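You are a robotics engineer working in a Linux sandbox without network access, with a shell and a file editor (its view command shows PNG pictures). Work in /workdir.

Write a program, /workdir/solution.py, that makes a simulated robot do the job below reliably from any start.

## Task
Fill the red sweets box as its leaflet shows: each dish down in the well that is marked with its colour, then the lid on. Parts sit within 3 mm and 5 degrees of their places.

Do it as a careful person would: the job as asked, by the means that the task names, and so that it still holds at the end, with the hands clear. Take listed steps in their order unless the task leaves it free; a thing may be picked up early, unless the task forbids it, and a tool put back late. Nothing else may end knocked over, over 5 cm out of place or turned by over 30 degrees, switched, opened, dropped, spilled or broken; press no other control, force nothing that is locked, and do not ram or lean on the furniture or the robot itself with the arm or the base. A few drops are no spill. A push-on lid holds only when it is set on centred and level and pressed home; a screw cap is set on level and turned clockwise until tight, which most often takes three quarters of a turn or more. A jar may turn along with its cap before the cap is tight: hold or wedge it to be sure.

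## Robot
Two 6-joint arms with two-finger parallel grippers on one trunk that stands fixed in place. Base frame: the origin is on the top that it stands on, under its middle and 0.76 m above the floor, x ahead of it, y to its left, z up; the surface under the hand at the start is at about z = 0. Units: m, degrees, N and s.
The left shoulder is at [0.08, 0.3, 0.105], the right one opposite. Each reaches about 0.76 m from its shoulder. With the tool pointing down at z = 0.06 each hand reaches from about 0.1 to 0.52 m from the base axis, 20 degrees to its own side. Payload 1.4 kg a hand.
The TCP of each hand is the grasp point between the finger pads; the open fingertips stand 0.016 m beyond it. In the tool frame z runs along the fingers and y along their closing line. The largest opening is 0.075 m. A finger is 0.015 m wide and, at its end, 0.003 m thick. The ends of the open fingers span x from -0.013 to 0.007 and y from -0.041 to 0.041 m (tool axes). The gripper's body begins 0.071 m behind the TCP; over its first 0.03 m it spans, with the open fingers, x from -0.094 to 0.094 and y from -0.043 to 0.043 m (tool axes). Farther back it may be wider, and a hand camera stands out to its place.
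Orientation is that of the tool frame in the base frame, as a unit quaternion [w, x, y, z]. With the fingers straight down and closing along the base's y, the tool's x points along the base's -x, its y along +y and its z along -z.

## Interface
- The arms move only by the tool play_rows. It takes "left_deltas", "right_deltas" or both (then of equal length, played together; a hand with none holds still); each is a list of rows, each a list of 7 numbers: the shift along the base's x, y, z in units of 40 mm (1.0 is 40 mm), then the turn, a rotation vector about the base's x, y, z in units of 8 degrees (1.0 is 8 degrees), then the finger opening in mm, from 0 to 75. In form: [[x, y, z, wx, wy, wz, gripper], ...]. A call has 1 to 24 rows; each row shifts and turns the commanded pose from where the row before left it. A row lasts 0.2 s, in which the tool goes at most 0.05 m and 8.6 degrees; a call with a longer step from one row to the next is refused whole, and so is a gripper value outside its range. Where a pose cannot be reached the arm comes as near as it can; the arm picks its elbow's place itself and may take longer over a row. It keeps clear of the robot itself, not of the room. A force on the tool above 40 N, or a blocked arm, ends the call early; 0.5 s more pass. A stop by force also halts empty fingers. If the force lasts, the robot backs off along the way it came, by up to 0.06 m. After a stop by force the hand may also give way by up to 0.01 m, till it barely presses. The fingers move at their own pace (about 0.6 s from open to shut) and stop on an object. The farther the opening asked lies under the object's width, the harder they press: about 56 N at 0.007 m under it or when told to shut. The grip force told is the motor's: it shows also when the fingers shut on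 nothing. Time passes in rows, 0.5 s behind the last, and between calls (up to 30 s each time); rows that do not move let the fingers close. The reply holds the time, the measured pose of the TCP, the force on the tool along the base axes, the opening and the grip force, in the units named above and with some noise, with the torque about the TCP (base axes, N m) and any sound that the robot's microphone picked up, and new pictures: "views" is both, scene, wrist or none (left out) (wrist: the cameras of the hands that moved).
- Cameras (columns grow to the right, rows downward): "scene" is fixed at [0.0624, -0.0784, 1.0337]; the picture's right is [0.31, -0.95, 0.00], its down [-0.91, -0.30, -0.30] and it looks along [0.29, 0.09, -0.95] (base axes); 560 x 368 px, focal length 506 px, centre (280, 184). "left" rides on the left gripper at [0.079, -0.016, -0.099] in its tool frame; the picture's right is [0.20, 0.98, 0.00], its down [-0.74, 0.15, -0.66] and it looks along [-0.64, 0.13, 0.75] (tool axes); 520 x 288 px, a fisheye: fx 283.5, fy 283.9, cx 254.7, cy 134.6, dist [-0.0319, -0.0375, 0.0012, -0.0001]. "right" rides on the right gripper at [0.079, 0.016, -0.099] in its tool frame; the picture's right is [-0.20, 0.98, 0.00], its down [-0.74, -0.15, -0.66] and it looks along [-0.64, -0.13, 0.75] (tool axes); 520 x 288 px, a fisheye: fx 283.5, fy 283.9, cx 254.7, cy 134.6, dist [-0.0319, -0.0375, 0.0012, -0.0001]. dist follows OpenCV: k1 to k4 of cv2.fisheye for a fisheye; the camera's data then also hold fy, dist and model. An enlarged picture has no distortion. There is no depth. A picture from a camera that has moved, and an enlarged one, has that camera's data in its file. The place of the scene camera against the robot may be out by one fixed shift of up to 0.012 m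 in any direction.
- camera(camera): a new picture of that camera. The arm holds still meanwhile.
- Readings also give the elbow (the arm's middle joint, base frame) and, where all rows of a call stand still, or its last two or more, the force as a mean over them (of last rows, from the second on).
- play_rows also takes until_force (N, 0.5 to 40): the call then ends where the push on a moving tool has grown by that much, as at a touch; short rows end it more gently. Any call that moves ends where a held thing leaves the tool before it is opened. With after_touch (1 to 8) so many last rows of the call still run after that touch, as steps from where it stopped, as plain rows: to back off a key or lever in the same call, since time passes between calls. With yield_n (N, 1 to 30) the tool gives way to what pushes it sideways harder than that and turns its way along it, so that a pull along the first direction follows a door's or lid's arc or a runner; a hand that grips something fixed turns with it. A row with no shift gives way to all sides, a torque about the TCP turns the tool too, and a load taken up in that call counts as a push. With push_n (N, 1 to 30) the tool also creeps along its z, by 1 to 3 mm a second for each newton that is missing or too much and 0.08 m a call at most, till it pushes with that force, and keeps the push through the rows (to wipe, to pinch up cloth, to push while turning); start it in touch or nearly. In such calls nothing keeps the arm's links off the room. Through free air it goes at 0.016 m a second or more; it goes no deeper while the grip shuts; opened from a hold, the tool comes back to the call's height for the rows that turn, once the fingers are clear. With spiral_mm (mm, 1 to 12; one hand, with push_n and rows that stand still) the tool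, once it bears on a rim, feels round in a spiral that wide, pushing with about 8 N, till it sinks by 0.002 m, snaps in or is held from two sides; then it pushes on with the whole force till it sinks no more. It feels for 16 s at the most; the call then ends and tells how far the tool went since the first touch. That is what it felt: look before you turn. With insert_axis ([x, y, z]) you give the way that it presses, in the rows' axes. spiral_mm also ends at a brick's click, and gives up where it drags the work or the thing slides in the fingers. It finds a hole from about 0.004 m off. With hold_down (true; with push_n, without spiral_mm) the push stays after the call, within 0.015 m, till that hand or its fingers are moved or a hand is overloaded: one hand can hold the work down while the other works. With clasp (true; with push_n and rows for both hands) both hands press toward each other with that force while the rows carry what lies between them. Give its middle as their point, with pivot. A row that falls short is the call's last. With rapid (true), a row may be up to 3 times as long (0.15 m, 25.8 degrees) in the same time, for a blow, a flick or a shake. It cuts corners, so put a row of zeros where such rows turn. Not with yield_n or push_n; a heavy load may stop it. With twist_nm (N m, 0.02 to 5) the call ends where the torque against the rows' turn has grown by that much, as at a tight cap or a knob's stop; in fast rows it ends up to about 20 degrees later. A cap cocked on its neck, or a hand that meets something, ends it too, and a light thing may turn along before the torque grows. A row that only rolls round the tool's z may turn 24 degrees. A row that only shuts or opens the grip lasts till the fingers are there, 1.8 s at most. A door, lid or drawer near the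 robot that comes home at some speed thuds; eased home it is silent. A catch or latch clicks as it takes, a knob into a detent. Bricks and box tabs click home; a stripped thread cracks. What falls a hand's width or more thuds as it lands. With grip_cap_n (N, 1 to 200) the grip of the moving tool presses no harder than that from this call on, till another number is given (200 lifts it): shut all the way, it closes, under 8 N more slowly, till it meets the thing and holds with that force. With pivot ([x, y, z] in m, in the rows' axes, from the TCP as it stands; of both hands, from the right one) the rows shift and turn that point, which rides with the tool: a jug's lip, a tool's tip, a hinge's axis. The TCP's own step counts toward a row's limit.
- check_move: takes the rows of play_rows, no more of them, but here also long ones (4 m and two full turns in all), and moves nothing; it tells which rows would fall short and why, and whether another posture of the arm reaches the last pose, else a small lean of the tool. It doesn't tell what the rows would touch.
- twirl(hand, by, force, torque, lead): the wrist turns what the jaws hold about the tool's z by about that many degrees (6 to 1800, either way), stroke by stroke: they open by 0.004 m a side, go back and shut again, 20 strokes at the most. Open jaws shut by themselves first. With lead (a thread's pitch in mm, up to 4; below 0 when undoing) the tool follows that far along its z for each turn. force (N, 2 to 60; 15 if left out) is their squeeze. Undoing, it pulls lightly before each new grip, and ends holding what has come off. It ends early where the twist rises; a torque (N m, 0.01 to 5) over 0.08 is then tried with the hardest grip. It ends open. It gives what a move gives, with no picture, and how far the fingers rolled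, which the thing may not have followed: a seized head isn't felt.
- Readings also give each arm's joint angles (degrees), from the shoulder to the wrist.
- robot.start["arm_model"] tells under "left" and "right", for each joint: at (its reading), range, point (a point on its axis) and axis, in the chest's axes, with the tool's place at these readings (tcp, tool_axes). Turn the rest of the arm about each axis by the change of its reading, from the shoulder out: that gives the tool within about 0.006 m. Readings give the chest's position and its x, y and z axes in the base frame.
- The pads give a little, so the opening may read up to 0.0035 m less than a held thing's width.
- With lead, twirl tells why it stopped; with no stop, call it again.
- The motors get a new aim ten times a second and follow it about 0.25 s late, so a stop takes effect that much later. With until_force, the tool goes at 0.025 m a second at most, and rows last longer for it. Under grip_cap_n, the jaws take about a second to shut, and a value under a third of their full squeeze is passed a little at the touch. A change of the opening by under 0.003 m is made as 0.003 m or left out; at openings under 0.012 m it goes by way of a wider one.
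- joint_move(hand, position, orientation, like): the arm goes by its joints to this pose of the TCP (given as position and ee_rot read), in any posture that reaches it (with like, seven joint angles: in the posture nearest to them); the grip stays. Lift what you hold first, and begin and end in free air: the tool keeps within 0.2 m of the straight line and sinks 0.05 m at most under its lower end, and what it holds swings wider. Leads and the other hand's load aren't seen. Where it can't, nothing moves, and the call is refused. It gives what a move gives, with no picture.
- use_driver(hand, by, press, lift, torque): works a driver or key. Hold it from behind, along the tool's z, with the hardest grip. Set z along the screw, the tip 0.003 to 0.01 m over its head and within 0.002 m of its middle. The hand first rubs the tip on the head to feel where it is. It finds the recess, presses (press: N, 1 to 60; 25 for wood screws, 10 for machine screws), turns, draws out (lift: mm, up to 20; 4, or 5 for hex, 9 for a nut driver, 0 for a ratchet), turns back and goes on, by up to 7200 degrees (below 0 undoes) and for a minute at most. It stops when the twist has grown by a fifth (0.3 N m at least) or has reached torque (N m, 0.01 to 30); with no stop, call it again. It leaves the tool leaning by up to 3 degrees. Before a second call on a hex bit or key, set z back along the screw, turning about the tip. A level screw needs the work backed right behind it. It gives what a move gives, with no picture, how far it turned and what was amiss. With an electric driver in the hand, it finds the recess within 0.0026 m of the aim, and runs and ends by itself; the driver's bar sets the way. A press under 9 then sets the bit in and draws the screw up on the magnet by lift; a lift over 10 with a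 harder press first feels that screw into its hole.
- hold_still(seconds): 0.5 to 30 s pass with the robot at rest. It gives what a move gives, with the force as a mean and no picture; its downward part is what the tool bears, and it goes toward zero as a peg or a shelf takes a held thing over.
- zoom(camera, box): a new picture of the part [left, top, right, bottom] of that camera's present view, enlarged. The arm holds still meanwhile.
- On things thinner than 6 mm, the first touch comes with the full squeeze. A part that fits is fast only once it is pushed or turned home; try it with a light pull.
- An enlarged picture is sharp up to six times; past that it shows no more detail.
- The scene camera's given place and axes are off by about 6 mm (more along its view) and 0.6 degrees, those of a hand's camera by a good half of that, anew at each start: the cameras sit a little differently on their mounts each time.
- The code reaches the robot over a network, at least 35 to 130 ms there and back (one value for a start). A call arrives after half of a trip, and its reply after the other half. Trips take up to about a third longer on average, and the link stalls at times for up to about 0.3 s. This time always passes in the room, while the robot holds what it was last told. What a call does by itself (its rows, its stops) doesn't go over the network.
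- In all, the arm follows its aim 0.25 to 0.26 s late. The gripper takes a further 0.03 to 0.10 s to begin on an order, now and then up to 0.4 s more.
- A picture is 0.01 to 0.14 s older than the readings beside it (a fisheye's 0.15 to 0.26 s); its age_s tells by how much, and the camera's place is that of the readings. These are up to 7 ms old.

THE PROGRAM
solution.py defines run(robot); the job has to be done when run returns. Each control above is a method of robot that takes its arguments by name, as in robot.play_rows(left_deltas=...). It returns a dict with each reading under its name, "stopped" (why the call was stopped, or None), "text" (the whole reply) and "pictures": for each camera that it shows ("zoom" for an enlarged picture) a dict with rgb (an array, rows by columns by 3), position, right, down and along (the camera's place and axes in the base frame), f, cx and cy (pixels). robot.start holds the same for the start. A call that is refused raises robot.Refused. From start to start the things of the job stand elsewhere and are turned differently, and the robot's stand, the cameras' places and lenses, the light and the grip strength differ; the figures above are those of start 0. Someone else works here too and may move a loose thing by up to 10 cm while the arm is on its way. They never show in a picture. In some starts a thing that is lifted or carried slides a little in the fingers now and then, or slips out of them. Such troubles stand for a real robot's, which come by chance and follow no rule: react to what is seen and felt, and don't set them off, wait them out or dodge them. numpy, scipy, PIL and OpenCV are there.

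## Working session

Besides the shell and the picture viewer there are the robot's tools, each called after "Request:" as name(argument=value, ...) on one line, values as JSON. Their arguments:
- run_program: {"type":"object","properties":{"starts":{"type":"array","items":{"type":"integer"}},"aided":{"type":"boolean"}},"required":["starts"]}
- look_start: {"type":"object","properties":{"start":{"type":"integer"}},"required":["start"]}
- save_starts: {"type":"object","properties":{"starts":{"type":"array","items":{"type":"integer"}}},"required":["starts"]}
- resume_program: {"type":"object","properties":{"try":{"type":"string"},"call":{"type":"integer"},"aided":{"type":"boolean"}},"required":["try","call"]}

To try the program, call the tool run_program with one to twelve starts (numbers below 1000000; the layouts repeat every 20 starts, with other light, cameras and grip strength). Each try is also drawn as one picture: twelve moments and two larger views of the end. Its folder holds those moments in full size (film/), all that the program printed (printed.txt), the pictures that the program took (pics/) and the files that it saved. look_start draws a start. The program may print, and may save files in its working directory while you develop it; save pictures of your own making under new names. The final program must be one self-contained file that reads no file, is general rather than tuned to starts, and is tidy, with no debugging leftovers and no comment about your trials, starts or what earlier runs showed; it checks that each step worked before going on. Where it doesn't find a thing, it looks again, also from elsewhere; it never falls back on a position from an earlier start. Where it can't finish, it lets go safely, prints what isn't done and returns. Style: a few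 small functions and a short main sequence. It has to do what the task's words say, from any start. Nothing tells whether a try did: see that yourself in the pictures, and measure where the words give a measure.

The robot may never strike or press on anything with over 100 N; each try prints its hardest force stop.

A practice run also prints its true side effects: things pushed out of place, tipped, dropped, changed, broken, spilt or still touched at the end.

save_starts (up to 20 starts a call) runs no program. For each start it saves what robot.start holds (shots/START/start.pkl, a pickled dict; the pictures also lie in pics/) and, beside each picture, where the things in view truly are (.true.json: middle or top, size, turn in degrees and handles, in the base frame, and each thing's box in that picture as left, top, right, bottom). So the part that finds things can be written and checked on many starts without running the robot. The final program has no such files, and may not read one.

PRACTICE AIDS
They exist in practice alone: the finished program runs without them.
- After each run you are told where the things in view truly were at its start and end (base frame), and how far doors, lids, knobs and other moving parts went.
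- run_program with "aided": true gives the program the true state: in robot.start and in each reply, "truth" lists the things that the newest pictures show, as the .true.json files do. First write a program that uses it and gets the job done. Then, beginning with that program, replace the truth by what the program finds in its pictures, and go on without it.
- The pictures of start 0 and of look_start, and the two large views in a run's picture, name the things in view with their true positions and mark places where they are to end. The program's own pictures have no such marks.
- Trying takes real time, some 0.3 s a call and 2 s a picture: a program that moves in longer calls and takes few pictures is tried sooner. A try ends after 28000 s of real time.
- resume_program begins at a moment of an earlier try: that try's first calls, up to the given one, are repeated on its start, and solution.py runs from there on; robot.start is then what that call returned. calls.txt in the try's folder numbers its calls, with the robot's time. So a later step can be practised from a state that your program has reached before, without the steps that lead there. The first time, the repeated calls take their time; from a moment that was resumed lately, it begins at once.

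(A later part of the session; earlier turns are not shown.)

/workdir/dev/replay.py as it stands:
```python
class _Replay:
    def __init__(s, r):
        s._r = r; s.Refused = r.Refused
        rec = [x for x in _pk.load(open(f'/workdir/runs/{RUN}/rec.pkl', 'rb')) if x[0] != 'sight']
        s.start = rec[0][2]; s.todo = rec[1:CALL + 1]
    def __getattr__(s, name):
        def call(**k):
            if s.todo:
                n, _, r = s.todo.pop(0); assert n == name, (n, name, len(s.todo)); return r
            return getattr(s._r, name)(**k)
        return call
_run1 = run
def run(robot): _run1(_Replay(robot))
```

```bash
cd /workdir; cat dev/build.sh; wc -l dev/sol.py; sed -n 1,420p dev/sol.py
```

```text
#!/bin/bash
cd /workdir
if [ "$1" = final ]; then cp dev/sol.py solution.py
elif [ "$1" = drops ]; then (cat dev/sol.py dev/shim.py; echo "SEED, CHANCE, LOW = $2, $3, $4"; cat dev/drops.py) > solution.py
elif [ "$1" = replay ]; then (cat dev/sol.py dev/shim.py; echo "RUN, CALL = '$2', $3"; cat dev/replay.py) > solution.py
elif [ "$1" = topple ]; then (cat dev/sol.py dev/shim.py; echo "SEED = $2"; cat dev/topple.py) > solution.py
elif [ "$1" = tiltreplay ]; then (cat dev/sol.py dev/shim.py; echo "SEED, RUN, CALL = $2, '$3', $4"; cat dev/tiltdrop.py dev/replay.py) > solution.py
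elif [ "$1" = tilt ]; then (cat dev/sol.py dev/shim.py; echo "SEED = $2"; cat dev/tiltdrop.py) > solution.py
else cat dev/sol.py dev/shim.py > solution.py; fi
python3 -c "import solution" && echo built $1
1099 dev/sol.py
"""Fills the sweets box: each dish into the well of its colour, then the lid.

The scene camera finds the parts. A hand's camera guides each grip and, seeing the held part and the box in one
picture, steers the part into its place. Poses are 4 x 4 matrices, lengths are in metres and angles in degrees.
"""
from collections import namedtuple
from contextlib import suppress
from copy import copy
from itertools import product
from operator import itemgetter

import cv2
import numpy as np
from numpy.linalg import inv, norm
from scipy.optimize import linear_sum_assignment
from scipy.spatial import ConvexHull
from scipy.spatial.transform import Rotation

MM = 0.001
first = itemgetter(0)


class Setback(Exception):
    """A step did not work."""


def require(condition, trouble):
    if not condition:
        raise Setback(trouble)


# ---------------------------------------------------------------- geometry

def frame(shift=(0, 0, 0), turn=(0, 0, 0)):
    """A pose from a shift and a rotation vector."""
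    pose = np.eye(4)
    pose[:3, :3] = Rotation.from_rotvec(turn, degrees=True).as_matrix()
    pose[:3, 3] = shift
    return pose


def spot(x=0.0, y=0.0, z=0.0, yaw=0.0):
    return frame((x, y, z), (0, 0, yaw))


def carried(pose, points):
    return points @ pose[:3, :3].T + pose[:3, 3]


def turn_of(pose):
    return Rotation.from_matrix(pose[:3, :3]).as_rotvec(degrees=True)


def tilt_of(pose):
    return np.degrees(np.arccos(np.clip(pose[2, 2], -1, 1)))


def between(a, b, share):
    step = inv(a) @ b
    return a @ frame(share * step[:3, 3], share * turn_of(step))


def levelled(pose, z=0.0):
    return spot(*pose[:2, 3], z, np.degrees(np.arctan2(pose[1, 0] - pose[0, 1], pose[0, 0] + pose[1, 1])))


def apart(a, b):
    """How far two poses lie apart, with a degree counted as a millimetre."""
    return np.hypot(norm(a[:3, 3] - b[:3, 3]), MM * norm(turn_of(inv(a) @ b)))


def solid(points):
    """The planes that bound the points' convex hull."""
    return np.unique(ConvexHull(points).equations.round(6), axis=0)


def prism(outline, bottom, top):
    return solid([(x, y, z) for x, y in outline for z in (bottom, top)])


# ---------------------------------------------------------------- the parts

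WHITE, OUTLINE, GOLD, DARK = range(4)   # the channels in which edges are sought; OUTLINE is a white that may be in shade
STRETCH = 0.004                         # an edge is felt this far to both sides of each of its points
RIM, FOOT = 0.0026, 0.003               # the width of a dish's rim, the height of its foot
CAP = 0.003                             # the height of the gold on the box's walls
FLOOR, WALL = 0.012, 0.022              # the heights of the box's floor and walls
WELL = 0.0643                           # from the box's middle to an outer well's

# edges: what it is known by; screens: solids that hide what lies behind; grip: the height and width to hold it at.
Shape = namedtuple("Shape", "outline height symmetry edges screens grip", defaults=((), None))


def hexagon(apothem):
    angles = np.radians(np.arange(30, 391, 60))
    return np.c_[np.cos(angles), np.sin(angles)] * apothem / np.cos(np.pi / 6)


def trapezoid(inset):
    """The outline of an outer dish; its long side faces +x."""
    x = 0.028 - inset
    long, short = 0.0345 + np.array([x, -x]) * np.tan(np.pi / 6) - inset / np.cos(np.pi / 6)
    return np.array([(x, -long), (x, long), (-x, short), (-x, -short), (x, -long)])


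def edges(paths, top, channel, drop=0.0):
    """Points on level paths that have a face on their left which is bright in the channel.

    Each row: x, y, z, the way out of the face (x, y), how far its bright side reaches down, the channel.
    """
    rows = []
    for a, b in (side for path in paths for side in zip(path, path[1:])):
        length = norm(b - a)
        for run in np.linspace(STRETCH, length - STRETCH, int(length / STRETCH) - 1):
            rows.append([*(a + (b - a) * run / length), top, (b - a)[1] / length, (a - b)[0] / length, drop, channel])
    return np.array(rows)


def dish(outline, height, symmetry, heap):
    """outline(inset) gives the dish's outline; heap is how far the sweets stand above its rim."""
    lines = [edges([outline(RIM)[::-1]], height, WHITE, 0.002), *(edges([outline(0)], z, OUTLINE) for z in (height, FOOT))]
    screens = [prism(outline(1.5 * MM), FOOT + 1.5 * MM, height - 1.5 * MM), prism(outline(0.009), height / 2, height + heap - MM)]
    return Shape(outline(0), height, symmetry, np.vstack(lines), screens, (height - 0.006, 0.056))


def hexagon_ring(inner, outer, bottom, top):
    return [prism([*hexagon(inner)[i:i + 2], *hexagon(outer)[i:i + 2]], bottom, top) for i in range(6)]


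DIVIDERS = [side @ spot(yaw=yaw)[:2, :2].T for yaw in range(30, 390, 60)
            for side in np.array([[(0.041, -0.0014), (0.108, -0.0014)], [(0.108, 0.0014), (0.041, 0.0014)]])]
BOX = Shape(hexagon(0.106), WALL, 60,
            edges([hexagon(0.0968), hexagon(0.0937)[::-1], hexagon(0.0346), hexagon(0.0292)[::-1], *DIVIDERS], WALL, GOLD, CAP),
            [prism(hexagon(0.095), 0, WALL - CAP)])
OUTER_DISH = dish(trapezoid, 0.030, 360, 0.001)
MIDDLE_DISH = dish(lambda inset: hexagon(0.028 - inset), 0.046, 60, 0.004)
LID = Shape(hexagon(0.103), 0.055, 60, edges([hexagon(0.103), hexagon(0.0893)[::-1]], 0.055, GOLD),
            [*hexagon_ring(0.0893, 0.103, 0.052, 0.0535), *hexagon_ring(0.099, 0.103, 0, 0.052),
             prism(hexagon(0.012), 0.055, 0.081)], (0.072, 0.022))
LID_BAND = [edges([hexagon(apothem)], LID.height, GOLD)[:, :3] for apothem in (0.0925, 0.0995)]

# In the leaflet's order: the colours of the sweets and of their well's mark (see View.colour).
COLOURS = {"red": ((0.89, -0.02, -0.15), (1.04, -0.01, 0.00)),
           "white": ((-0.01, -0.02, 0.06), (-0.01, -0.02, 0.13)),
           "orange": ((0.57, 0.69, 0.05), (0.51, 0.82, 0.12)),
           "green": ((-0.33, 0.48, -0.29), (-0.29, 0.47, -0.11)),
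           "yellow": ((0.11, 0.83, 0.08), (0.08, 0.84, 0.11)),
           "brown": ((0.32, 0.13, -0.37), (0.37, 0.18, -0.24)),
           "pink": ((0.36, -0.18, 0.02), (0.29, -0.15, 0.10))}
SWEETS, MARKS = np.array(list(COLOURS.values())).swapaxes(0, 1)
WELLS = [spot(yaw=yaw) @ spot(WELL, 0, FLOOR) for yaw in range(0, 360, 60)] + [spot(z=FLOOR)]


def tipped(shape, tilts):
    """The poses of a dish that touches the table, tipped by each of the tilts toward each of its sides."""
    hull = np.array([(x, y, z) for x, y in shape.outline for z in (0, shape.height)])
    poses = [frame(turn=(0, tilt, 0)) @ spot(z=-shape.height / 2, yaw=-np.degrees(np.arctan2(y, x)))
             for tilt in tilts for x, y, _ in solid(shape.outline)]
    return [spot(z=-carried(pose, hull)[:, 2].min()) @ pose for pose in poses]


def toppled(pose):
    return tilt_of(pose) > 60


def middle_of(shape, pose):
    return pose[:3, 3] + pose[:3, 2] * shape.height / 2


class Part:
    """pose: where it was last seen; seen_by: the same for each hand, as their readings differ;
    seat: its place in the box's frame; rest: where it sits in that frame."""

    def __init__(self, name, shape, seat=None):
        self.name, self.shape, self.seat = name, shape, seat
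        self.pose, self.seen_by, self.lost, self.rest = spot(), {}, True, None
        self.corners = np.c_[shape.outline, np.zeros(len(shape.outline))]


# ---------------------------------------------------------------- seeing

# How far off a guess a thing is sought, along the table and in its turn; how many candidates are tried on each of
# the levels above the guess; and how far their height and tilt may be out.
Search = namedtuple("Search", "reach swing count height tilt levels", defaults=(4, 0.005, 2, (0,)))
CLOSE_BY = Search(0.015, 6)
SLID = Search(0.012, 10, 2, 0.003, levels=(0.004, 0, -0.004, -0.008, -0.012))
MOVED = Search(0.13, 180, 6, 0.01, 5)


class View:
    """A picture, the pose of the camera that took it, and the solids (planes, pose) known to be in the way."""

    def __init__(self, picture):
        self.picture, self.screens, self.from_scene = picture, [], False
        self.pose = frame(picture["position"], turn_of(np.array([picture[a] for a in ("right", "down", "along")]).T))
        self.rgb = picture["rgb"].astype(np.float32)
        r, g, b = cv2.split(cv2.GaussianBlur(self.rgb, (0, 0), 0.6))
        white = 1.5 * np.minimum(g, b) - 0.5 * np.maximum(r, g)
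        self.channels = cv2.merge([white, white, g - b, -r])

    def behind(self, part):
        """The same view with the part in the way."""
        view = copy(self)
        view.screens = [*self.screens, *((planes, part.pose) for planes in part.shape.screens)]
        return view

    def pixels(self, points):
        x, y, z = np.moveaxis((points - self.pose[:3, 3]) @ self.pose[:3, :3], -1, 0)
        p = self.picture
        if p.get("model") == "fisheye":
            radius = np.hypot(x, y) + 1e-12
            angle = np.minimum(np.arctan2(radius, z), 1.3)
            scale = angle * np.polyval([*p["dist"][::-1], 1], angle ** 2) / radius
        else:
            scale = 1 / np.maximum(z, 1e-3)
        return np.stack([p["f"] * x * scale + p["cx"], p.get("fy", p["f"]) * y * scale + p["cy"]], -1) - 0.5

    def facing(self, pose):
        """How squarely the pose's z points at the camera, from -1 to 1."""
        eye = self.pose[:3, 3] - pose[:3, 3]
        return eye @ pose[:3, 2] / norm(eye)

    def within(self, pixels, border=3):
        return np.all((pixels > border) & (pixels < np.array(self.rgb.shape[1::-1]) - 1 - border), axis=-1)

    def hides(self, points, planes, pose):
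        planes = planes @ inv(pose)
        near, far = (p @ planes[:, :3].T + planes[:, 3] - MM for p in (points, self.pose[:3, 3]))
        cross = near / (near - far + 1e-12)
        return np.where(near > far, cross, 0).max(axis=1) < np.where(near < far, cross, 1).min(axis=1).clip(0, 1)

    def shows(self, points, screens=()):
        """Which of the points lie in the picture and behind no known solid."""
        hidden = np.any([self.hides(points, *screen) for screen in (*self.screens, *screens)], axis=0)
        return self.within(self.pixels(points)) & ~hidden

    def colour(self, points):
        """At the points, against the room's grey: log red/green, log green/blue and half of log red."""
        points = points[self.shows(points)]
        if len(points) < 20:
            return np.full(3, 9.0)
        room = self.rgb[::4, ::4].reshape(-1, 3)
        room = room[(room.max(axis=1) > 80) & (room.max(axis=1) < 235)]
        hue = np.ptp(room, axis=1) / room.max(axis=1)
        grey = np.median(room[hue <= max(0.25, hue.min())], axis=0)
        r, g, b = np.log((np.median(sampled(self.rgb, self.pixels(points)[None])[0], axis=0) + 10) / (grey + 10))
        return np.array([r - g, g - b, r / 2])

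    def grain(self, points):
        """How uneven the brightness is over a patch, smooth shading aside."""
        brightness = np.log(sampled(self.rgb, self.pixels(points).reshape(9, 9, 2)) + 10).mean(axis=2)
        return np.median(np.abs(np.diff(np.diff(brightness), axis=0)))


def patch(pose, radius, count=9):
    return carried(pose, radius * np.mgrid[-1:1:count * 1j, -1:1:count * 1j, 0:1].reshape(3, -1).T)


def sampled(image, pixels):
    return cv2.remap(image, pixels.astype(np.float32), None, cv2.INTER_LINEAR, borderMode=cv2.BORDER_REPLICATE)


def visible_edges(view, shape, pose):
    """The shape's edge points in view, in its frame: places, ways out, channels, whether they are sure to show,
    and how far up or down from there the edge may seem to lie (a side that faces the camera can be light or dark)."""
    points, out = shape.edges[:, :3].copy(), np.c_[shape.edges[:, 3:5], np.zeros(len(shape.edges))]
    facing = np.sum((carried(inv(pose), view.pose[:3, 3]) - points) * out, axis=1) > 0
    vague = np.outer(facing * shape.edges[:, 5] / 2, (0, 0, 1))
    seen = view.shows(carried(pose, points), [(planes, pose) for planes in shape.screens])
    return (a[seen] for a in (points - vague, out, shape.edges[:, 6].astype(int), ~facing | vague.any(axis=1), vague))


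def edge_offsets(view, pose, points, out, channel, reach):
    """How far (pixels) the picture's edges lie from the points, along which directions, and pixels a metre."""
    at = view.pixels(carried(pose, points))
    along, outward = (view.pixels(carried(pose, points + STRETCH * d)) - at for d in (np.cross(out, (0, 0, 1)), out))
    scale = np.maximum(norm(along, axis=1), norm(outward, axis=1)) / STRETCH
    across = along[:, ::-1] * (1, -1) / norm(along, axis=1)[:, None]
    across *= np.sign(np.sum(across * outward, axis=1))[:, None]
    spread = np.linspace(-1, 1, 33)
    steps = spread * np.maximum(reach * scale, 2.5)[:, None]
    line = at[:, None] + steps[..., None] * across[:, None]
    falls = [(sampled(view.channels, line + (run * along - 0.75 * across)[:, None])
              - sampled(view.channels, line + (run * along + 0.75 * across)[:, None]))[np.arange(len(at)), :, channel]
             for run in np.linspace(-0.9, 0.9, 7)]
    either_way = (channel == OUTLINE) & (steps[:, -1] < 0.8 * RIM * scale)      # where it can't be the rim's other edge
    fall = np.mean(falls, axis=0)
    fall = np.where(either_way[:, None] & (fall < 0), -0.5 * fall, fall) - 0.5 * np.std(falls, axis=0)
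    before, middle, after = fall[:, :-2], fall[:, 1:-1], fall[:, 2:]
    worth = (middle >= before) * (middle > after) * (middle > 1.5) * middle * np.exp(-spread[1:-1] ** 2)
    summit = steps[:, 1:-1] + steps[:, 17:18] * (after - before) / np.maximum(4 * middle - 2 * after - 2 * before, 1e-6)
    return np.where(worth.any(axis=1), summit[np.arange(len(at)), worth.argmax(axis=1)], np.nan), across, scale


def fit(view, shape, pose, doubt, reaches=(5, 4, 3, 2, 1.5, 1, 1)):
    """Draws the shape's edges onto those in the picture. Gives the share of edge points that agree, and the pose.

    doubt: how far the first pose may be out along and about its axes; reaches: how far (mm) each round searches.
    """
    guess, share = pose, 0.0
    stiffness = np.r_[doubt, 0.3] ** -2.0        # the seventh unknown is how much blur widens bright lines (pixels)
    units = np.r_[[0.1 * MM] * 3, [0.1] * 3]
    nudges = [frame(n[:3], n[3:]) for n in np.diag(units)]
    for reach in reaches:
        points, out, channel, sure, vague = visible_edges(view, shape, pose)
        if len(points) < 16:
            return 0.0, pose
        offset, across, scale = edge_offsets(view, pose, points, out, channel, reach * MM + vague[:, 2])
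        at = view.pixels(carried(pose, points))
        *moves, leeway = [np.sum((view.pixels(carried(pose, moved)) - at) * across, axis=1)
                          for moved in [*(carried(n, points) for n in nudges), points + vague]]
        slope = np.c_[np.transpose(moves) / units, np.ones(len(at))]
        found, offset = np.isfinite(offset), np.nan_to_num(offset)
        drift = np.r_[(inv(guess) @ pose)[:3, 3], turn_of(inv(guess) @ pose), 0]
        width, step = np.maximum(0.3 * reach * MM * scale, 0.6) + 1.5 * np.abs(leeway), np.zeros(7)
        for _ in range(5):
            weight = 0.3 * found / (width * (1 + ((offset - slope @ step) / width) ** 2)) ** 2
            step = np.linalg.solve(slope.T * weight @ slope + np.diag(stiffness),
                                   slope.T * weight @ offset - stiffness * drift)
        pose = pose @ frame(step[:3], step[3:6])
        agree = found & (np.abs(offset - slope @ step) < 1.3 * width)
        share = agree.sum() / max(np.sum(agree | sure), min(0.35 * len(shape.edges), 80))
    return share, pose


def edge_directions(image, faint):
    """The directions across the image's edges, as vectors at twice their angles; short where an edge is faint."""
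    slope = (cv2.Sobel(image, -1, 1, 0) + 1j * cv2.Sobel(image, -1, 0, 1)) / 8
    lines = slope ** 2 / (np.abs(slope) ** 2 + faint ** 2)
    return np.dstack([lines.real, lines.imag]).astype(np.float32)


def straight_lines(view, plane, channel, half, cell):
    """The picture laid onto a plane, as a field of edge directions of 2 * half + 1 cells square."""
    axis = (np.arange(4 * half + 2) - 2 * half - 0.5) * cell / 2
    x, y = np.meshgrid(axis, axis)
    pixels = view.pixels(carried(plane, np.dstack([x, y, 0 * x])))
    grain = np.clip(norm(pixels[2 * half, 2 * half] - pixels[2 * half + 1, 2 * half + 1]), 0.5, 10)
    plan = sampled(cv2.GaussianBlur(view.channels[..., channel], (0, 0), 0.3 * grain), pixels)
    lines = edge_directions(plan, 3) * view.within(pixels)[..., None]
    return cv2.GaussianBlur(cv2.resize(lines, None, fx=0.5, fy=0.5, interpolation=cv2.INTER_AREA), (0, 0), 0.8)


def candidates(view, shape, guess, search, cell=0.002):
    """The poses in the guess's plane where the picture has edges like the shape's."""
    half, span = int(norm(shape.edges[:, :2], axis=1).max() / cell) + 2, int(search.reach / cell)
    swing = min(search.swing, shape.symmetry / 2)
    yaws = np.linspace(-swing, swing, int(swing * half / 40) + 3)
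    scores = np.zeros((len(yaws), 2 * span + 1, 2 * span + 1), np.float32)
    for top in np.unique(shape.edges[shape.edges[:, 2] > FOOT, 2]):
        x, y, _, out_x, out_y, _, channel = shape.edges[shape.edges[:, 2] == top].T
        lines = straight_lines(view, guess @ spot(z=top), int(channel[0]), half + span, cell)
        for score, turn in zip(scores, np.exp(1j * np.radians(yaws))):
            at, way = (x + 1j * y) * turn / cell, ((out_x + 1j * out_y) * turn) ** 2
            stencil = np.zeros((2 * half + 1, 2 * half + 1, 2), np.float32)
            np.add.at(stencil, (np.rint(at.imag).astype(int) + half, np.rint(at.real).astype(int) + half),
                      np.c_[way.real, way.imag])
            score += cv2.matchTemplate(lines, stencil, cv2.TM_CCORR)
    score, which = scores.max(axis=0), scores.argmax(axis=0)
    for _ in range(search.count):
        row, column = np.unravel_index(score.argmax(), score.shape)
        yield guess @ spot((column - span) * cell, (row - span) * cell, 0, yaws[which[row, column]])
        cv2.circle(score, (int(column), int(row)), 2 + span // 10, float(scores.min()), -1)


def sightings(view, shape, guess, search):
    """The poses near the guess at which the shape fits the picture, each behind its share of agreement, best first."""
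    doubt = (0.01, 0.01, search.height, search.tilt, search.tilt, 5.0)
    fits = [fit(view, shape, pose, doubt) for z in search.levels for pose in candidates(view, shape, guess @ spot(z=z), search)]
    return sorted(fits, key=first, reverse=True)


def sight(view, part, *searches, least=0.65):
    """Looks for the part where it should be, then by one search after another. Notes where it is, if it is seen."""
    best, enough = fit(view, part.shape, part.pose, (0.005, 0.005, 0.005, 3, 3, 3)), 0.93
    for search in searches:
        if best[0] < enough:
            found, enough = sightings(view, part.shape, part.pose, search)[0], least
            best = found if found[0] > best[0] + 0.02 else best
    if best[0] > least:
        part.pose = best[1]
    return best[0] > least


def rim_agreement(view, shape, pose):
    """The share of a dish's rim that agrees with the picture: on its weakest side, and along its inner edge."""
    points, out, channel, sure, vague = visible_edges(view, shape, pose)
    offset, _, scale = edge_offsets(view, pose, points, out, channel, MM + vague[:, 2])
    agree, sides = np.abs(offset) < 0.7 + vague[:, 2] * scale, solid(shape.outline)
    side = (points[:, :2] @ sides[:, :2].T + sides[:, 2]).argmax(axis=1)
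    counted, inner = (agree | sure & ~vague.any(axis=1)) & (points[:, 2] > FOOT), np.sum(points * out, axis=1) < 0
    shares = [np.sum(agree & these) / max(np.sum(these), 4) for these in (*(counted & (side == i) for i in range(len(sides))), inner)]
    return min(shares[:-1]), shares[-1]


def is_it(view, part, share, pose):
    """Whether a fit shows this very part: the lid by its broad gold band, a dish by its white rim and its sweets' colour."""
    if part.name == "box" or share < 0.7:
        return share > 0.85
    if part.shape is LID:
        return all(view.colour(carried(pose, ring)) @ (-1, 1, 0) > 0.3 for ring in LID_BAND)
    rim = part.shape.edges[part.shape.edges[:, 5] > 0]
    tint = norm(view.colour(carried(pose, rim[:, :3] - np.c_[rim[:, 3:5], 0 * rim[:, 0]] * RIM / 2))[:2])
    misses = view.colour(patch(pose @ spot(z=part.shape.height - 0.003), 0.015)) - SWEETS
    misses[:, 2] *= np.where(misses[:, 2] < 0, 0.4, 1)      # it may lie in shade
    misses = norm(misses, axis=1)
    weakest, inner = rim_agreement(view, part.shape, pose)
    return (tint < (0.2 if part.name == "white" else 0.4) and misses.min() < 0.5
            and list(COLOURS)[misses.argmin()] == part.name and weakest > 0.58 and inner > 0.75)


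def match_body(view, lines, shape, pose, shifts):
    """Shifts the edges of a dish's bare body to where they best follow the lines. Gives how well, and that pose."""
    low, high = (carried(pose, np.c_[shape.outline, np.full(len(shape.outline), z)]) for z in (FOOT, shape.height))
    sides = [*zip(low, low[1:]), *zip(high, high[1:]), *zip(low[1:], high[1:])]
    points = np.array([[a + (b - a) * (run + step) for a, b in sides for run in (0.15, 0.4, 0.6, 0.85)] for step in (0, 0.05)])
    at, on = view.pixels(points[:, None, ~view.hides(points[0], shape.screens[0], pose)] + shifts[:, None])
    across = -np.exp(2j * np.angle((on - at) @ (1, -1j)))
    scores = np.mean((sampled(lines, at) @ (1, 1j) * across).real * view.within(at), axis=1)
    return scores.max(), frame(shifts[scores.argmax()]) @ pose
```

```bash
cd /workdir; sed -n 420,800p dev/sol.py
```

```text
    return scores.max(), frame(shifts[scores.argmax()]) @ pose


def snap_body(view, shape, pose, reach):
    """Draws a toppled dish onto its outline nearby. Gives how well it matches, and the pose."""
    lines = cv2.GaussianBlur(edge_directions(view.channels[..., WHITE], 2), (0, 0), 0.8)
    here, shifts = frame(middle_of(shape, pose)), patch(spot(), reach, int(2 * reach / MM) + 1)
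    return max((match_body(view, lines, shape, here @ spot(0, 0, z, yaw) @ inv(here) @ pose, shifts)
                for yaw in range(-8, 9, 2) for z in (-0.004, 0, 0.004)), key=first)


def toppled_sighting(view, shape, places):
    """How well the dish matches at best, on its side or upside down on one of the places; and that pose.
    The sweets' grain tells its top from its foot."""
    lines, middle = cv2.GaussianBlur(edge_directions(view.channels[..., WHITE], 2), (0, 0), 2), places.mean(axis=0)
    sides, rough = 1 if shape is MIDDLE_DISH else 4, []
    for lie in (*tipped(shape, [90])[:sides], tipped(shape, [180])[0]):
        matches = [match_body(view, lines, shape, spot(*middle, yaw) @ lie, places - middle) for yaw in range(0, 360, 10)]
        rough += sorted(matches, key=first)[-3:]
    score, pose = max((snap_body(view, shape, pose, 0.006) for _, pose in rough), key=first)
    back, front = sorted([pose, pose @ frame((0, 0, shape.height + FOOT), (180, 0, 0))], key=view.facing)
    return score, front if view.grain(patch(front @ spot(z=shape.height), 0.014)) > 0.03 else back


# ---------------------------------------------------------------- the arms

DOWN = frame(turn=(0, 180, 0))
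PAD = np.array([-0.004, 0, 0.008])      # the middle of the finger pads, in the tool frame
CLEAR = 0.07                            # the height at which a dish passes over everything but the lid's knob
# Shifts along the arm and outward swings of the fingers that may bring a pose into reach, the slightest first.
EASINGS = np.array([frame((shift, 0, 0), (0, -swing, 0)) for shift, swing in sorted(
    product(np.arange(-12, 6) / 100, range(0, 50, 2)), key=lambda e: 100 * abs(e[0]) + e[1])])
FINGER = solid(MM * np.array([(5, 0, 14), (-6, 0, 14), (-33, 0, -20), (-33, 0, -60), (20, 0, -60), (5, 3, 14), (-6, 3, 14),
                              (10, 12, -20), (-20, 12, -20), (15, 25, -60), (-25, 25, -60)]))
# The open fingers' outlines as the left camera sees them: y, and a path of (x, z), in the tool frame (mm).
FINGER_LINES = [(37.5, [(-2.9, 13.7), (-29.6, -24.5)]), (43, [(26.2, -52.4), (11.3, -20.8), (-2.4, 26.0)]),
                (-37.5, [(4.9, 14.2), (-6.1, 13.9), (-32.7, -19.1)]), (-43, [(12.5, -29.2), (8.5, -15.8), (2.1, 18.5)])]


class Hand:
    """One arm. Its pose is the reading, corrected by what its camera has shown of the table's slope and height.

    load: the pose of the part that it holds, in the tool frame; looks: over how many pictures that is the mean.
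    """

    def __init__(self, robot, name, side):
        self.robot, self.name, self.side = robot, name, side
        self.base, self.skew, self.sag = np.array([0.06, 0.3 * side]), np.zeros(3), 0.0
        self.opening, self.load, self.looks, self.pitch_end = 75.0, None, 0, 88.0
        self.note(robot.start)
        self.camera = inv(self.pose) @ View(robot.start["pictures"][name]).pose

    def note(self, reply):
        turn = Rotation.from_quat(np.roll(reply[f"{self.name}_ee_rot"], -1)).as_rotvec(degrees=True)
        self.pose = self.corrected(frame(reply[f"{self.name}_position"], turn))
        self.gap = reply[f"{self.name}_opening"]

    def bearing(self, points):
        return np.arctan2(points[..., 1] - self.base[1], points[..., 0] - self.base[0])

    def corrected(self, poses, way=1):
        """True poses from readings, or the other way (-1). The skew turns along with the arm."""
        slope = (self.skew[0] + 1j * self.skew[1]) * np.exp(1j * self.bearing(poses[..., :3, 3])).ravel()
        turn = Rotation.from_rotvec(way * np.c_[slope.real, slope.imag, 0 * slope.real]).as_matrix()
        poses = poses.copy()
        poses[..., :3, :3] = turn.reshape(poses[..., :3, :3].shape) @ poses[..., :3, :3]
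        poses[..., 2, 3] += way * self.sag
        return poses

    def level(self, seen):
        """Corrects the hand's pose by a thing that stands on the table. Gives the thing's corrected pose."""
        reading, relative = self.corrected(self.pose, -1), inv(self.pose) @ seen
        self.skew += np.cross(seen[:3, 2], (0, 0, 1)) @ spot(yaw=np.degrees(self.bearing(reading[:3, 3])))[:3, :3]
        self.sag -= (self.corrected(reading) @ relative)[2, 3]
        self.pose = self.corrected(reading)
        return self.pose @ relative

    def joints(self, poses):
        """The arm's bearing, the elbow's bend, the wrist's pitch and the roll at these tool poses."""
        x, y, z, tcp = np.moveaxis(self.corrected(poses, -1)[..., :3, :], -1, 0)
        wrist = tcp - 0.044 * x - 0.1663 * z
        bearing = self.bearing(wrist)
        x_out, y_out, z_out = (a[..., 0] * np.cos(bearing) + a[..., 1] * np.sin(bearing) for a in (x, y, z))
        pitch = np.arctan2(z_out, z[..., 2]) % (2 * np.pi)
        out = norm(wrist[..., :2] - self.base, axis=-1) - 0.02 - 0.074 * np.sin(pitch)
        up = wrist[..., 2] - 0.105 - 0.074 * np.cos(pitch)
        bend = np.arccos(np.clip((out ** 2 + up ** 2 - 0.264 ** 2 - 0.2522 ** 2) / (2 * 0.264 * 0.2522), -1, 1))
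        forearm = np.arctan2(out, up) - np.arctan2(0.2522 * np.sin(bend), 0.264 + 0.2522 * np.cos(bend)) + bend + 0.24
        roll = np.arctan2(*(a_out * np.cos(pitch) - a[..., 2] * np.sin(pitch) for a, a_out in ((y, y_out), (x, x_out))))
        return np.degrees([bearing, bend, pitch - forearm, roll])

    def slack(self, poses):
        """What the joint nearest to its end has to spare at these tool poses."""
        _, bend, pitch, roll = self.joints(poses)
        return np.min([(bend - 15) / 3, self.pitch_end - pitch, (118 - np.abs(roll)) / 2], axis=0)

    def varied(self, pose, changes):
        """The pose after each of the changes, which are given in the arm's plane."""
        here = spot(*pose[:3, 3], np.degrees(self.bearing(pose[:3, 3])))
        return here @ changes @ inv(here) @ pose

    def raised(self, lift):
        """The pose that much above the present one, or as high as the arm gets with the fingers swung out a little."""
        poses = self.varied(self.pose, np.array([frame((0, 0, z), (0, -swing, 0))
                                                 for z in np.linspace(max(lift, 0), 0, 12) for swing in (0, 2, 4)]))
        return next((pose for pose in poses if self.slack(pose) > 1), self.pose)

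    def eased(self, pose):
        """The nearest pose that is in easy reach and clear of the arm's base."""
        poses = self.varied(pose, spot(max(0.2 - norm(pose[:2, 3] - self.base), 0)) @ EASINGS)
        return poses[np.argmax((self.slack(poses) > 2) & (norm(poses[:, :2, 3] - self.base, axis=1) > 0.195))]

    def route(self, goal, height):
        """Poses that lead up to the height, across clear of the arm's base and the leaflet, and down to the goal."""
        start = self.pose
        spin = (self.joints(goal) - self.joints(start))[[0, 3]].sum()
        lean = turn_of(spot(yaw=-spin) @ goal @ inv(start))
        count = int(max(abs(spin) / 15, norm(goal[:3, 3] - start[:3, 3]) / 0.04)) + 2
        poses = [self.raised(height - start[2, 3])]
        for share in np.linspace(0, 1, count):
            pose = spot(yaw=share * spin) @ frame(turn=share * lean) @ start
            x, y, _ = start[:3, 3] + share * (goal - start)[:3, 3]
            pose[:3, 3] = min(x, 0.43), y, height
            poses.append(self.eased(pose))
        return [*poses, goal]

    def rows(self, poses, stride, swing):
        rows = []
        for a, b in zip([self.pose, *poses], poses):
            shift, turn = b[:3, 3] - a[:3, 3], turn_of(self.corrected(b, -1) @ inv(self.corrected(a, -1)))
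            count = int(max(norm(shift) / stride, norm(turn) / swing)) + 1
            rows += [[*map(float, np.r_[shift / 0.04, turn / 8] / count), self.opening]] * count
        return rows

    def play(self, rows, **limits):
        """Tells whether the rows ran to their end."""
        reply = self.robot.play_rows(**{f"{self.name}_deltas": rows}, views="none", **limits)
        self.note(reply)
        if "joint 4 at its end" in reply["text"]:
            self.pitch_end = np.clip(self.joints(self.pose)[2], 83, self.pitch_end)
        empty = self.gap < 0.008 or "left the tool" in str(reply["stopped"])
        require(self.load is None or not empty, "it slipped out of the fingers")
        return not reply["stopped"]

    def move(self, poses, **limits):
        rows = self.rows(poses, 0.03, 8)
        return all(self.play(rows[i:i + 24], **limits) for i in range(0, len(rows), 24))

    def travel(self, goal, height=0.125):
        """Goes to the goal; by way of the height, unless the goal is near. Tells whether it got there."""
        for _ in range(3):
            self.move([goal] if apart(self.pose, goal) < 0.04 else self.route(goal, height))
            if apart(self.pose, goal) < 0.012:
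                return True
        return False

    def above(self, goal):
        """The pose from which to come down to the goal; if it can be, one that keeps the goal in the camera's view."""
        back = goal @ spot(0.015, 0, -CLEAR)
        return back if self.slack(back) > 2 and norm(back[:2, 3] - self.base) > 0.18 else spot(z=CLEAR) @ goal

    def could_reach(self, goal, margin):
        """Asks the robot whether the arm keeps clear of itself down to the goal, and by the margin beyond."""
        inward = (self.base - goal[:2, 3]) / norm(self.base - goal[:2, 3])
        poses = [*self.route(self.above(goal), 0.125)[::-1][:-1:2][::-1], goal, spot(*margin * inward, -margin / 2) @ goal]
        return "fall short" not in self.robot.check_move(**{f"{self.name}_deltas": self.rows(poses, 9, 999)})["text"]

    def set_fingers(self, opening):
        self.opening = float(opening)
        self.play([[0.0] * 6 + [self.opening]] * 3)

    def let_go(self):
        self.load = None
        self.set_fingers(min(self.gap / MM + 10, 75))
        self.move([self.raised(0.05)])

    def park(self):
        goal = spot(0.12, 0.45 * self.side, 0.14, 70 * self.side) @ DOWN
        if apart(self.pose, goal) > 0.03:
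            self.travel(goal, 0.14)

    def look(self):
        view = View(self.robot.camera(camera=self.name)["pictures"][self.name])
        view.pose = self.pose @ self.camera
        view.screens = [(FINGER, self.pose @ np.diag([1, side, 1, 1]) @ spot(y=self.gap / 2)) for side in (1, -1)]
        return view

    def overlook(self, place, height=0.14, turns=(0, 60, -60, 100, -100)):
        """Views of the place from above, from one side after another."""
        ahead, self.opening = np.degrees(self.bearing(place[:3, 3])), 75.0
        for turn in turns:
            pose = self.eased(spot(*place[:2, 3], height, ahead + turn) @ frame((-0.08, 0, 0), (0, -10, 0)) @ DOWN)
            if self.slack(pose) > 2:
                self.travel(pose, height)
                yield self.look()

    def find_camera(self):
        """Corrects the camera's place on the gripper by where it sees the open fingers."""
        view, upright = self.look(), frame(turn=(90, 0, 0))
        view.screens = []
        lines = [edges([MM * np.array(path)], MM * y * self.side, DARK) for y, path in FINGER_LINES]
        fingers = Shape(None, None, None, np.vstack(lines))
        fits = [fit(view, fingers, self.pose @ upright @ spot(x, 0, z), (0.004,) * 3 + (0.3,) * 3, (8, 6, 4, 3, 2, 1.5, 1))
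                for x in (-0.004, 0, 0.004) for z in (-0.004, 0, 0.004)]
        share, pose = max(fits, key=first)
        if share > 0.5:
            self.camera[:3, 3] -= (inv(self.pose) @ pose)[:3, 3]


# ---------------------------------------------------------------- the job

# grasp and hold: the tool's pose in the part's frame before the fingers shut and after they have squared it.
Way = namedtuple("Way", "hand grasp hold goal direct")

CRAMPED = 30        # what a grasp costs at which the gripper may touch another thing
TRACKED = 0.52      # the agreement that will do for the box where it was seen a moment before: the lid's window glares

# Points of the gripper that must stay clear of other things, in the tool frame.
PROBES = MM * np.array([(x, side * y, z) for side in (1, -1) for x, y, z in (
    (0, 38, 14), (-24, 37, -6), (-24, 31, -6), (-33, 37, -20), (-90, 25, -75), (-45, 43, -71), (0, 43, -71), (45, 43, -71),
    (94, 30, -75), (105, 30, -130), (-80, 40, -165))])


class Job:
    """rough: the poses that only the scene camera has seen; tried: the ways begun for the present part;
    unready: the hands that have not studied the box yet."""

    def __init__(self, robot):
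        self.robot = robot
        self.hands = [Hand(robot, "left", 1), Hand(robot, "right", -1)]
        self.box = Part("box", BOX)
        self.dishes = [Part(name, MIDDLE_DISH if name == "pink" else OUTER_DISH) for name in COLOURS]
        self.lid = Part("lid", LID, spot(z=FLOOR))
        self.scene_shift, self.rough, self.tried, self.unready = np.zeros(3), {}, [], [*self.hands]

    def make_room(self, hand):
        self.hands[hand.side > 0].park()

    def loose(self):
        return [part for part in (self.box, *self.dishes, self.lid) if part.rest is None]

    def tries(self, way):
        return sum(old.hand is way.hand and np.allclose(old.grasp, way.grasp) for old in self.tried)

    def clear(self, part):
        """The height at which the part is carried."""
        return CLEAR + 0.01 * (part is self.lid)

    def confirm(self, part):
        """A hand's camera has seen the part. The first time, that tells how far the scene camera is out."""
        shift = (part.pose - self.rough.pop(part, part.pose))[:3, 3] * (1, 1, 0)
        if not self.scene_shift.any() and norm(shift) < 0.045:
            self.scene_shift = shift
            for other in self.rough:
                other.pose = frame(shift) @ other.pose

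    def settle(self, part, rest):
        """Notes where a part sits in the box. The box is known by the rims of the dishes in it, too."""
        part.rest = rest
        rims, screens = [BOX.edges], [*BOX.screens]
        for inside in (d for d in self.dishes if d.rest is not None):
            rim = inside.shape.edges[inside.shape.edges[:, 2] > FOOT]
            rim[:, :3], rim[:, 3:5] = carried(inside.rest, rim[:, :3]), rim[:, 3:5] @ inside.rest[:2, :2].T
            rims.append(rim.round(6))
            screens += [planes @ inv(inside.rest) for planes in inside.shape.screens]
        self.box.shape = BOX._replace(edges=np.vstack(rims), screens=screens)

    def crowded(self, part, points, margin):
        """Which of the sets of points come within the margin of a thing other than the part."""
        hit = np.zeros(points.shape[:-2], bool)
        for thing in (self.box, *self.dishes, self.lid):
            pose = thing.pose if thing.rest is None else self.box.pose @ thing.rest
            if thing is not part and not thing.lost:
                planes = prism(thing.shape.outline, -1, thing.shape.height) @ inv(pose)
                hit |= (points @ planes[:, :3].T + planes[:, 3] < margin).all(axis=-1).any(axis=-1)
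        return hit


def scene_views(job):
    """Enlarged pictures that cover the work area, each with the place that it looks at."""
    whole = View(job.robot.camera(camera="scene")["pictures"]["scene"])
    for x, y in np.mgrid[0.2:0.46:2j, -0.34:0.38:4j].reshape(2, -1).T:
        pixels = whole.pixels(np.mgrid[x - 0.19:x + 0.19:2j, y - 0.19:y + 0.19:2j, 0:0.06:2j].reshape(3, -1).T)
        low, high = np.maximum(pixels.min(axis=0), 0), np.minimum(pixels.max(axis=0), whole.rgb.shape[1::-1])
        if np.all(high - low > 40):
            view = View(job.robot.zoom(camera="scene", box=[int(v) for v in (*low, *high)])["pictures"]["zoom"])
            view.pose, view.from_scene = frame(job.scene_shift) @ view.pose, True
            yield view, spot(x, y)


def lookouts(job):
    """Ever more thorough rounds of views: with the arms aside, with the arms ahead, and from the hands."""
    for hand in job.hands:
        hand.park()
    yield scene_views(job)
    for hand in job.hands:
        hand.travel(spot(0.36, 0.34 * hand.side, 0.15) @ DOWN, 0.15)
    yield scene_views(job)
    for turn, hand in product((0, 80, -80), job.hands):
        job.make_room(hand)
        for y, x in product((0, 0.17, 0.34), (0.17, 0.3, 0.43)):
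            place = spot(x, y * hand.side)
            yield [(view, place) for view in hand.overlook(place, turns=[turn])]


def survey(job):
    """Looks for the parts whose places are not known."""
    missing = [part for part in job.loose() if part.lost]
    for views in lookouts(job) if missing else ():
        best = dict.fromkeys(missing, 0.0)
        for view, place in views:
            place[:3, :3] = levelled(job.box.pose)[:3, :3]      # so that the wells keep their numbers
            for shape in {id(part.shape): part.shape for part in missing}.values():
                for share, pose in sightings(view, shape, place, MOVED._replace(reach=0.14, count=8 if shape is OUTER_DISH else 3)):
                    for part in missing:
                        if part.shape is shape and share > best[part] and is_it(view, part, share, pose):
                            best[part], part.pose, part.lost = share, levelled(pose), False
                            if view.from_scene:
                                job.rough[part] = part.pose
        missing = [part for part in missing if part.lost]
        if not missing:
            break


def read_marks(job, view):
    """Gives each dish the well that is marked with its colour, if the view shows the marks clearly."""
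    marks = np.array([view.colour(patch(job.box.pose @ well, 0.004)) for well in WELLS[:6]])
    misses = norm(MARKS[:6, None] - marks, axis=-1).clip(0, 0.6)
    _, wells = linear_sum_assignment(misses)
    if np.sum(misses[range(6), wells] < 0.35) >= 5:
        for part, well in zip(job.dishes, (*wells, 6)):
            part.seat = WELLS[well]


def study_box(job, hand):
    """Looks down on the empty box: reads its marks, and corrects the hand's readings by it."""
    box = job.box
    job.make_room(hand)
    for view in hand.overlook(box.pose):
        if sight(view, box, Search(0.05, 10, 4, 0.01, 4), MOVED):
            read_marks(job, view)
            box.pose = hand.level(box.pose)
            if job.dishes[0].seat is not None:
                return
    box.lost = True
    raise Setback("the box and its marks are not in sight")


def grasps(shape, askew=0, aslant=0):
    """The tool poses, in the part's frame, at which it can be taken, and how awkward each is.

    askew and aslant: how far the fingers' closing line is off square with the part's sides, sideways and upward.
    """
    yaws = range(0, 360, 15) if shape is LID else range(90, 450, min(shape.symmetry, 180))
    yaws, leans = np.array(list(product(yaws, range(-40, 31, 10)))).T
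    poses = [spot(0, 0, shape.grip[0], yaw + askew) @ frame(turn=(aslant, 0, 0)) @ frame(turn=(0, 180 - lean, 0)) @ frame(-PAD)
             for yaw, lean in zip(yaws, leans)]
    return np.array(poses), ((leans + 8) / 15) ** 2 + abs(askew) + 1.5 * abs(aslant)


def trouble(job, hand, part, poses, holds, margin=0.002):
    """For each pose of the part and each grasp: how hard it is on the hand to come down to it; endless if it can't."""
    tools = np.reshape(poses, (-1, 1, 4, 4)) @ holds
    above = tools.copy()
    above[..., 2, 3] = job.clear(part) + holds[:, 2, 3]
    slack = np.minimum(hand.slack(tools), hand.slack(above))
    probes = PROBES @ tools[..., :3, :3].swapaxes(-1, -2) + tools[..., None, :3, 3]
    cramped = job.crowded(part, probes, margin) | (probes[..., 2].min(axis=-1) < 0.008)
    return np.where(slack > 1.5, 12 / slack.clip(1.5, 12), np.inf) + CRAMPED * cramped + np.abs(hand.joints(tools)[3]) / 120


def free_spots(job, part):
    spots = [spot(x, y, 0, yaw) for x in np.arange(0.14, 0.43, 0.035) for y in np.arange(-0.35, 0.4, 0.05)
             for yaw in range(0, part.shape.symmetry, 30)
             if min(np.hypot(x - 0.06, abs(y) - 0.3) - 0.05, np.hypot(x, y)) > 0.14]
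    points = np.vstack([part.corners, (part.corners[1:] + part.corners[:-1]) / 2, part.corners / 2])
    return np.array(spots)[~job.crowded(part, np.array([carried(s, points) for s in spots]), 0.02)]


def ways(job, part):
    """The ways to the part's seat, or to a free spot from where one grasp gets it there, each behind its cost."""
```

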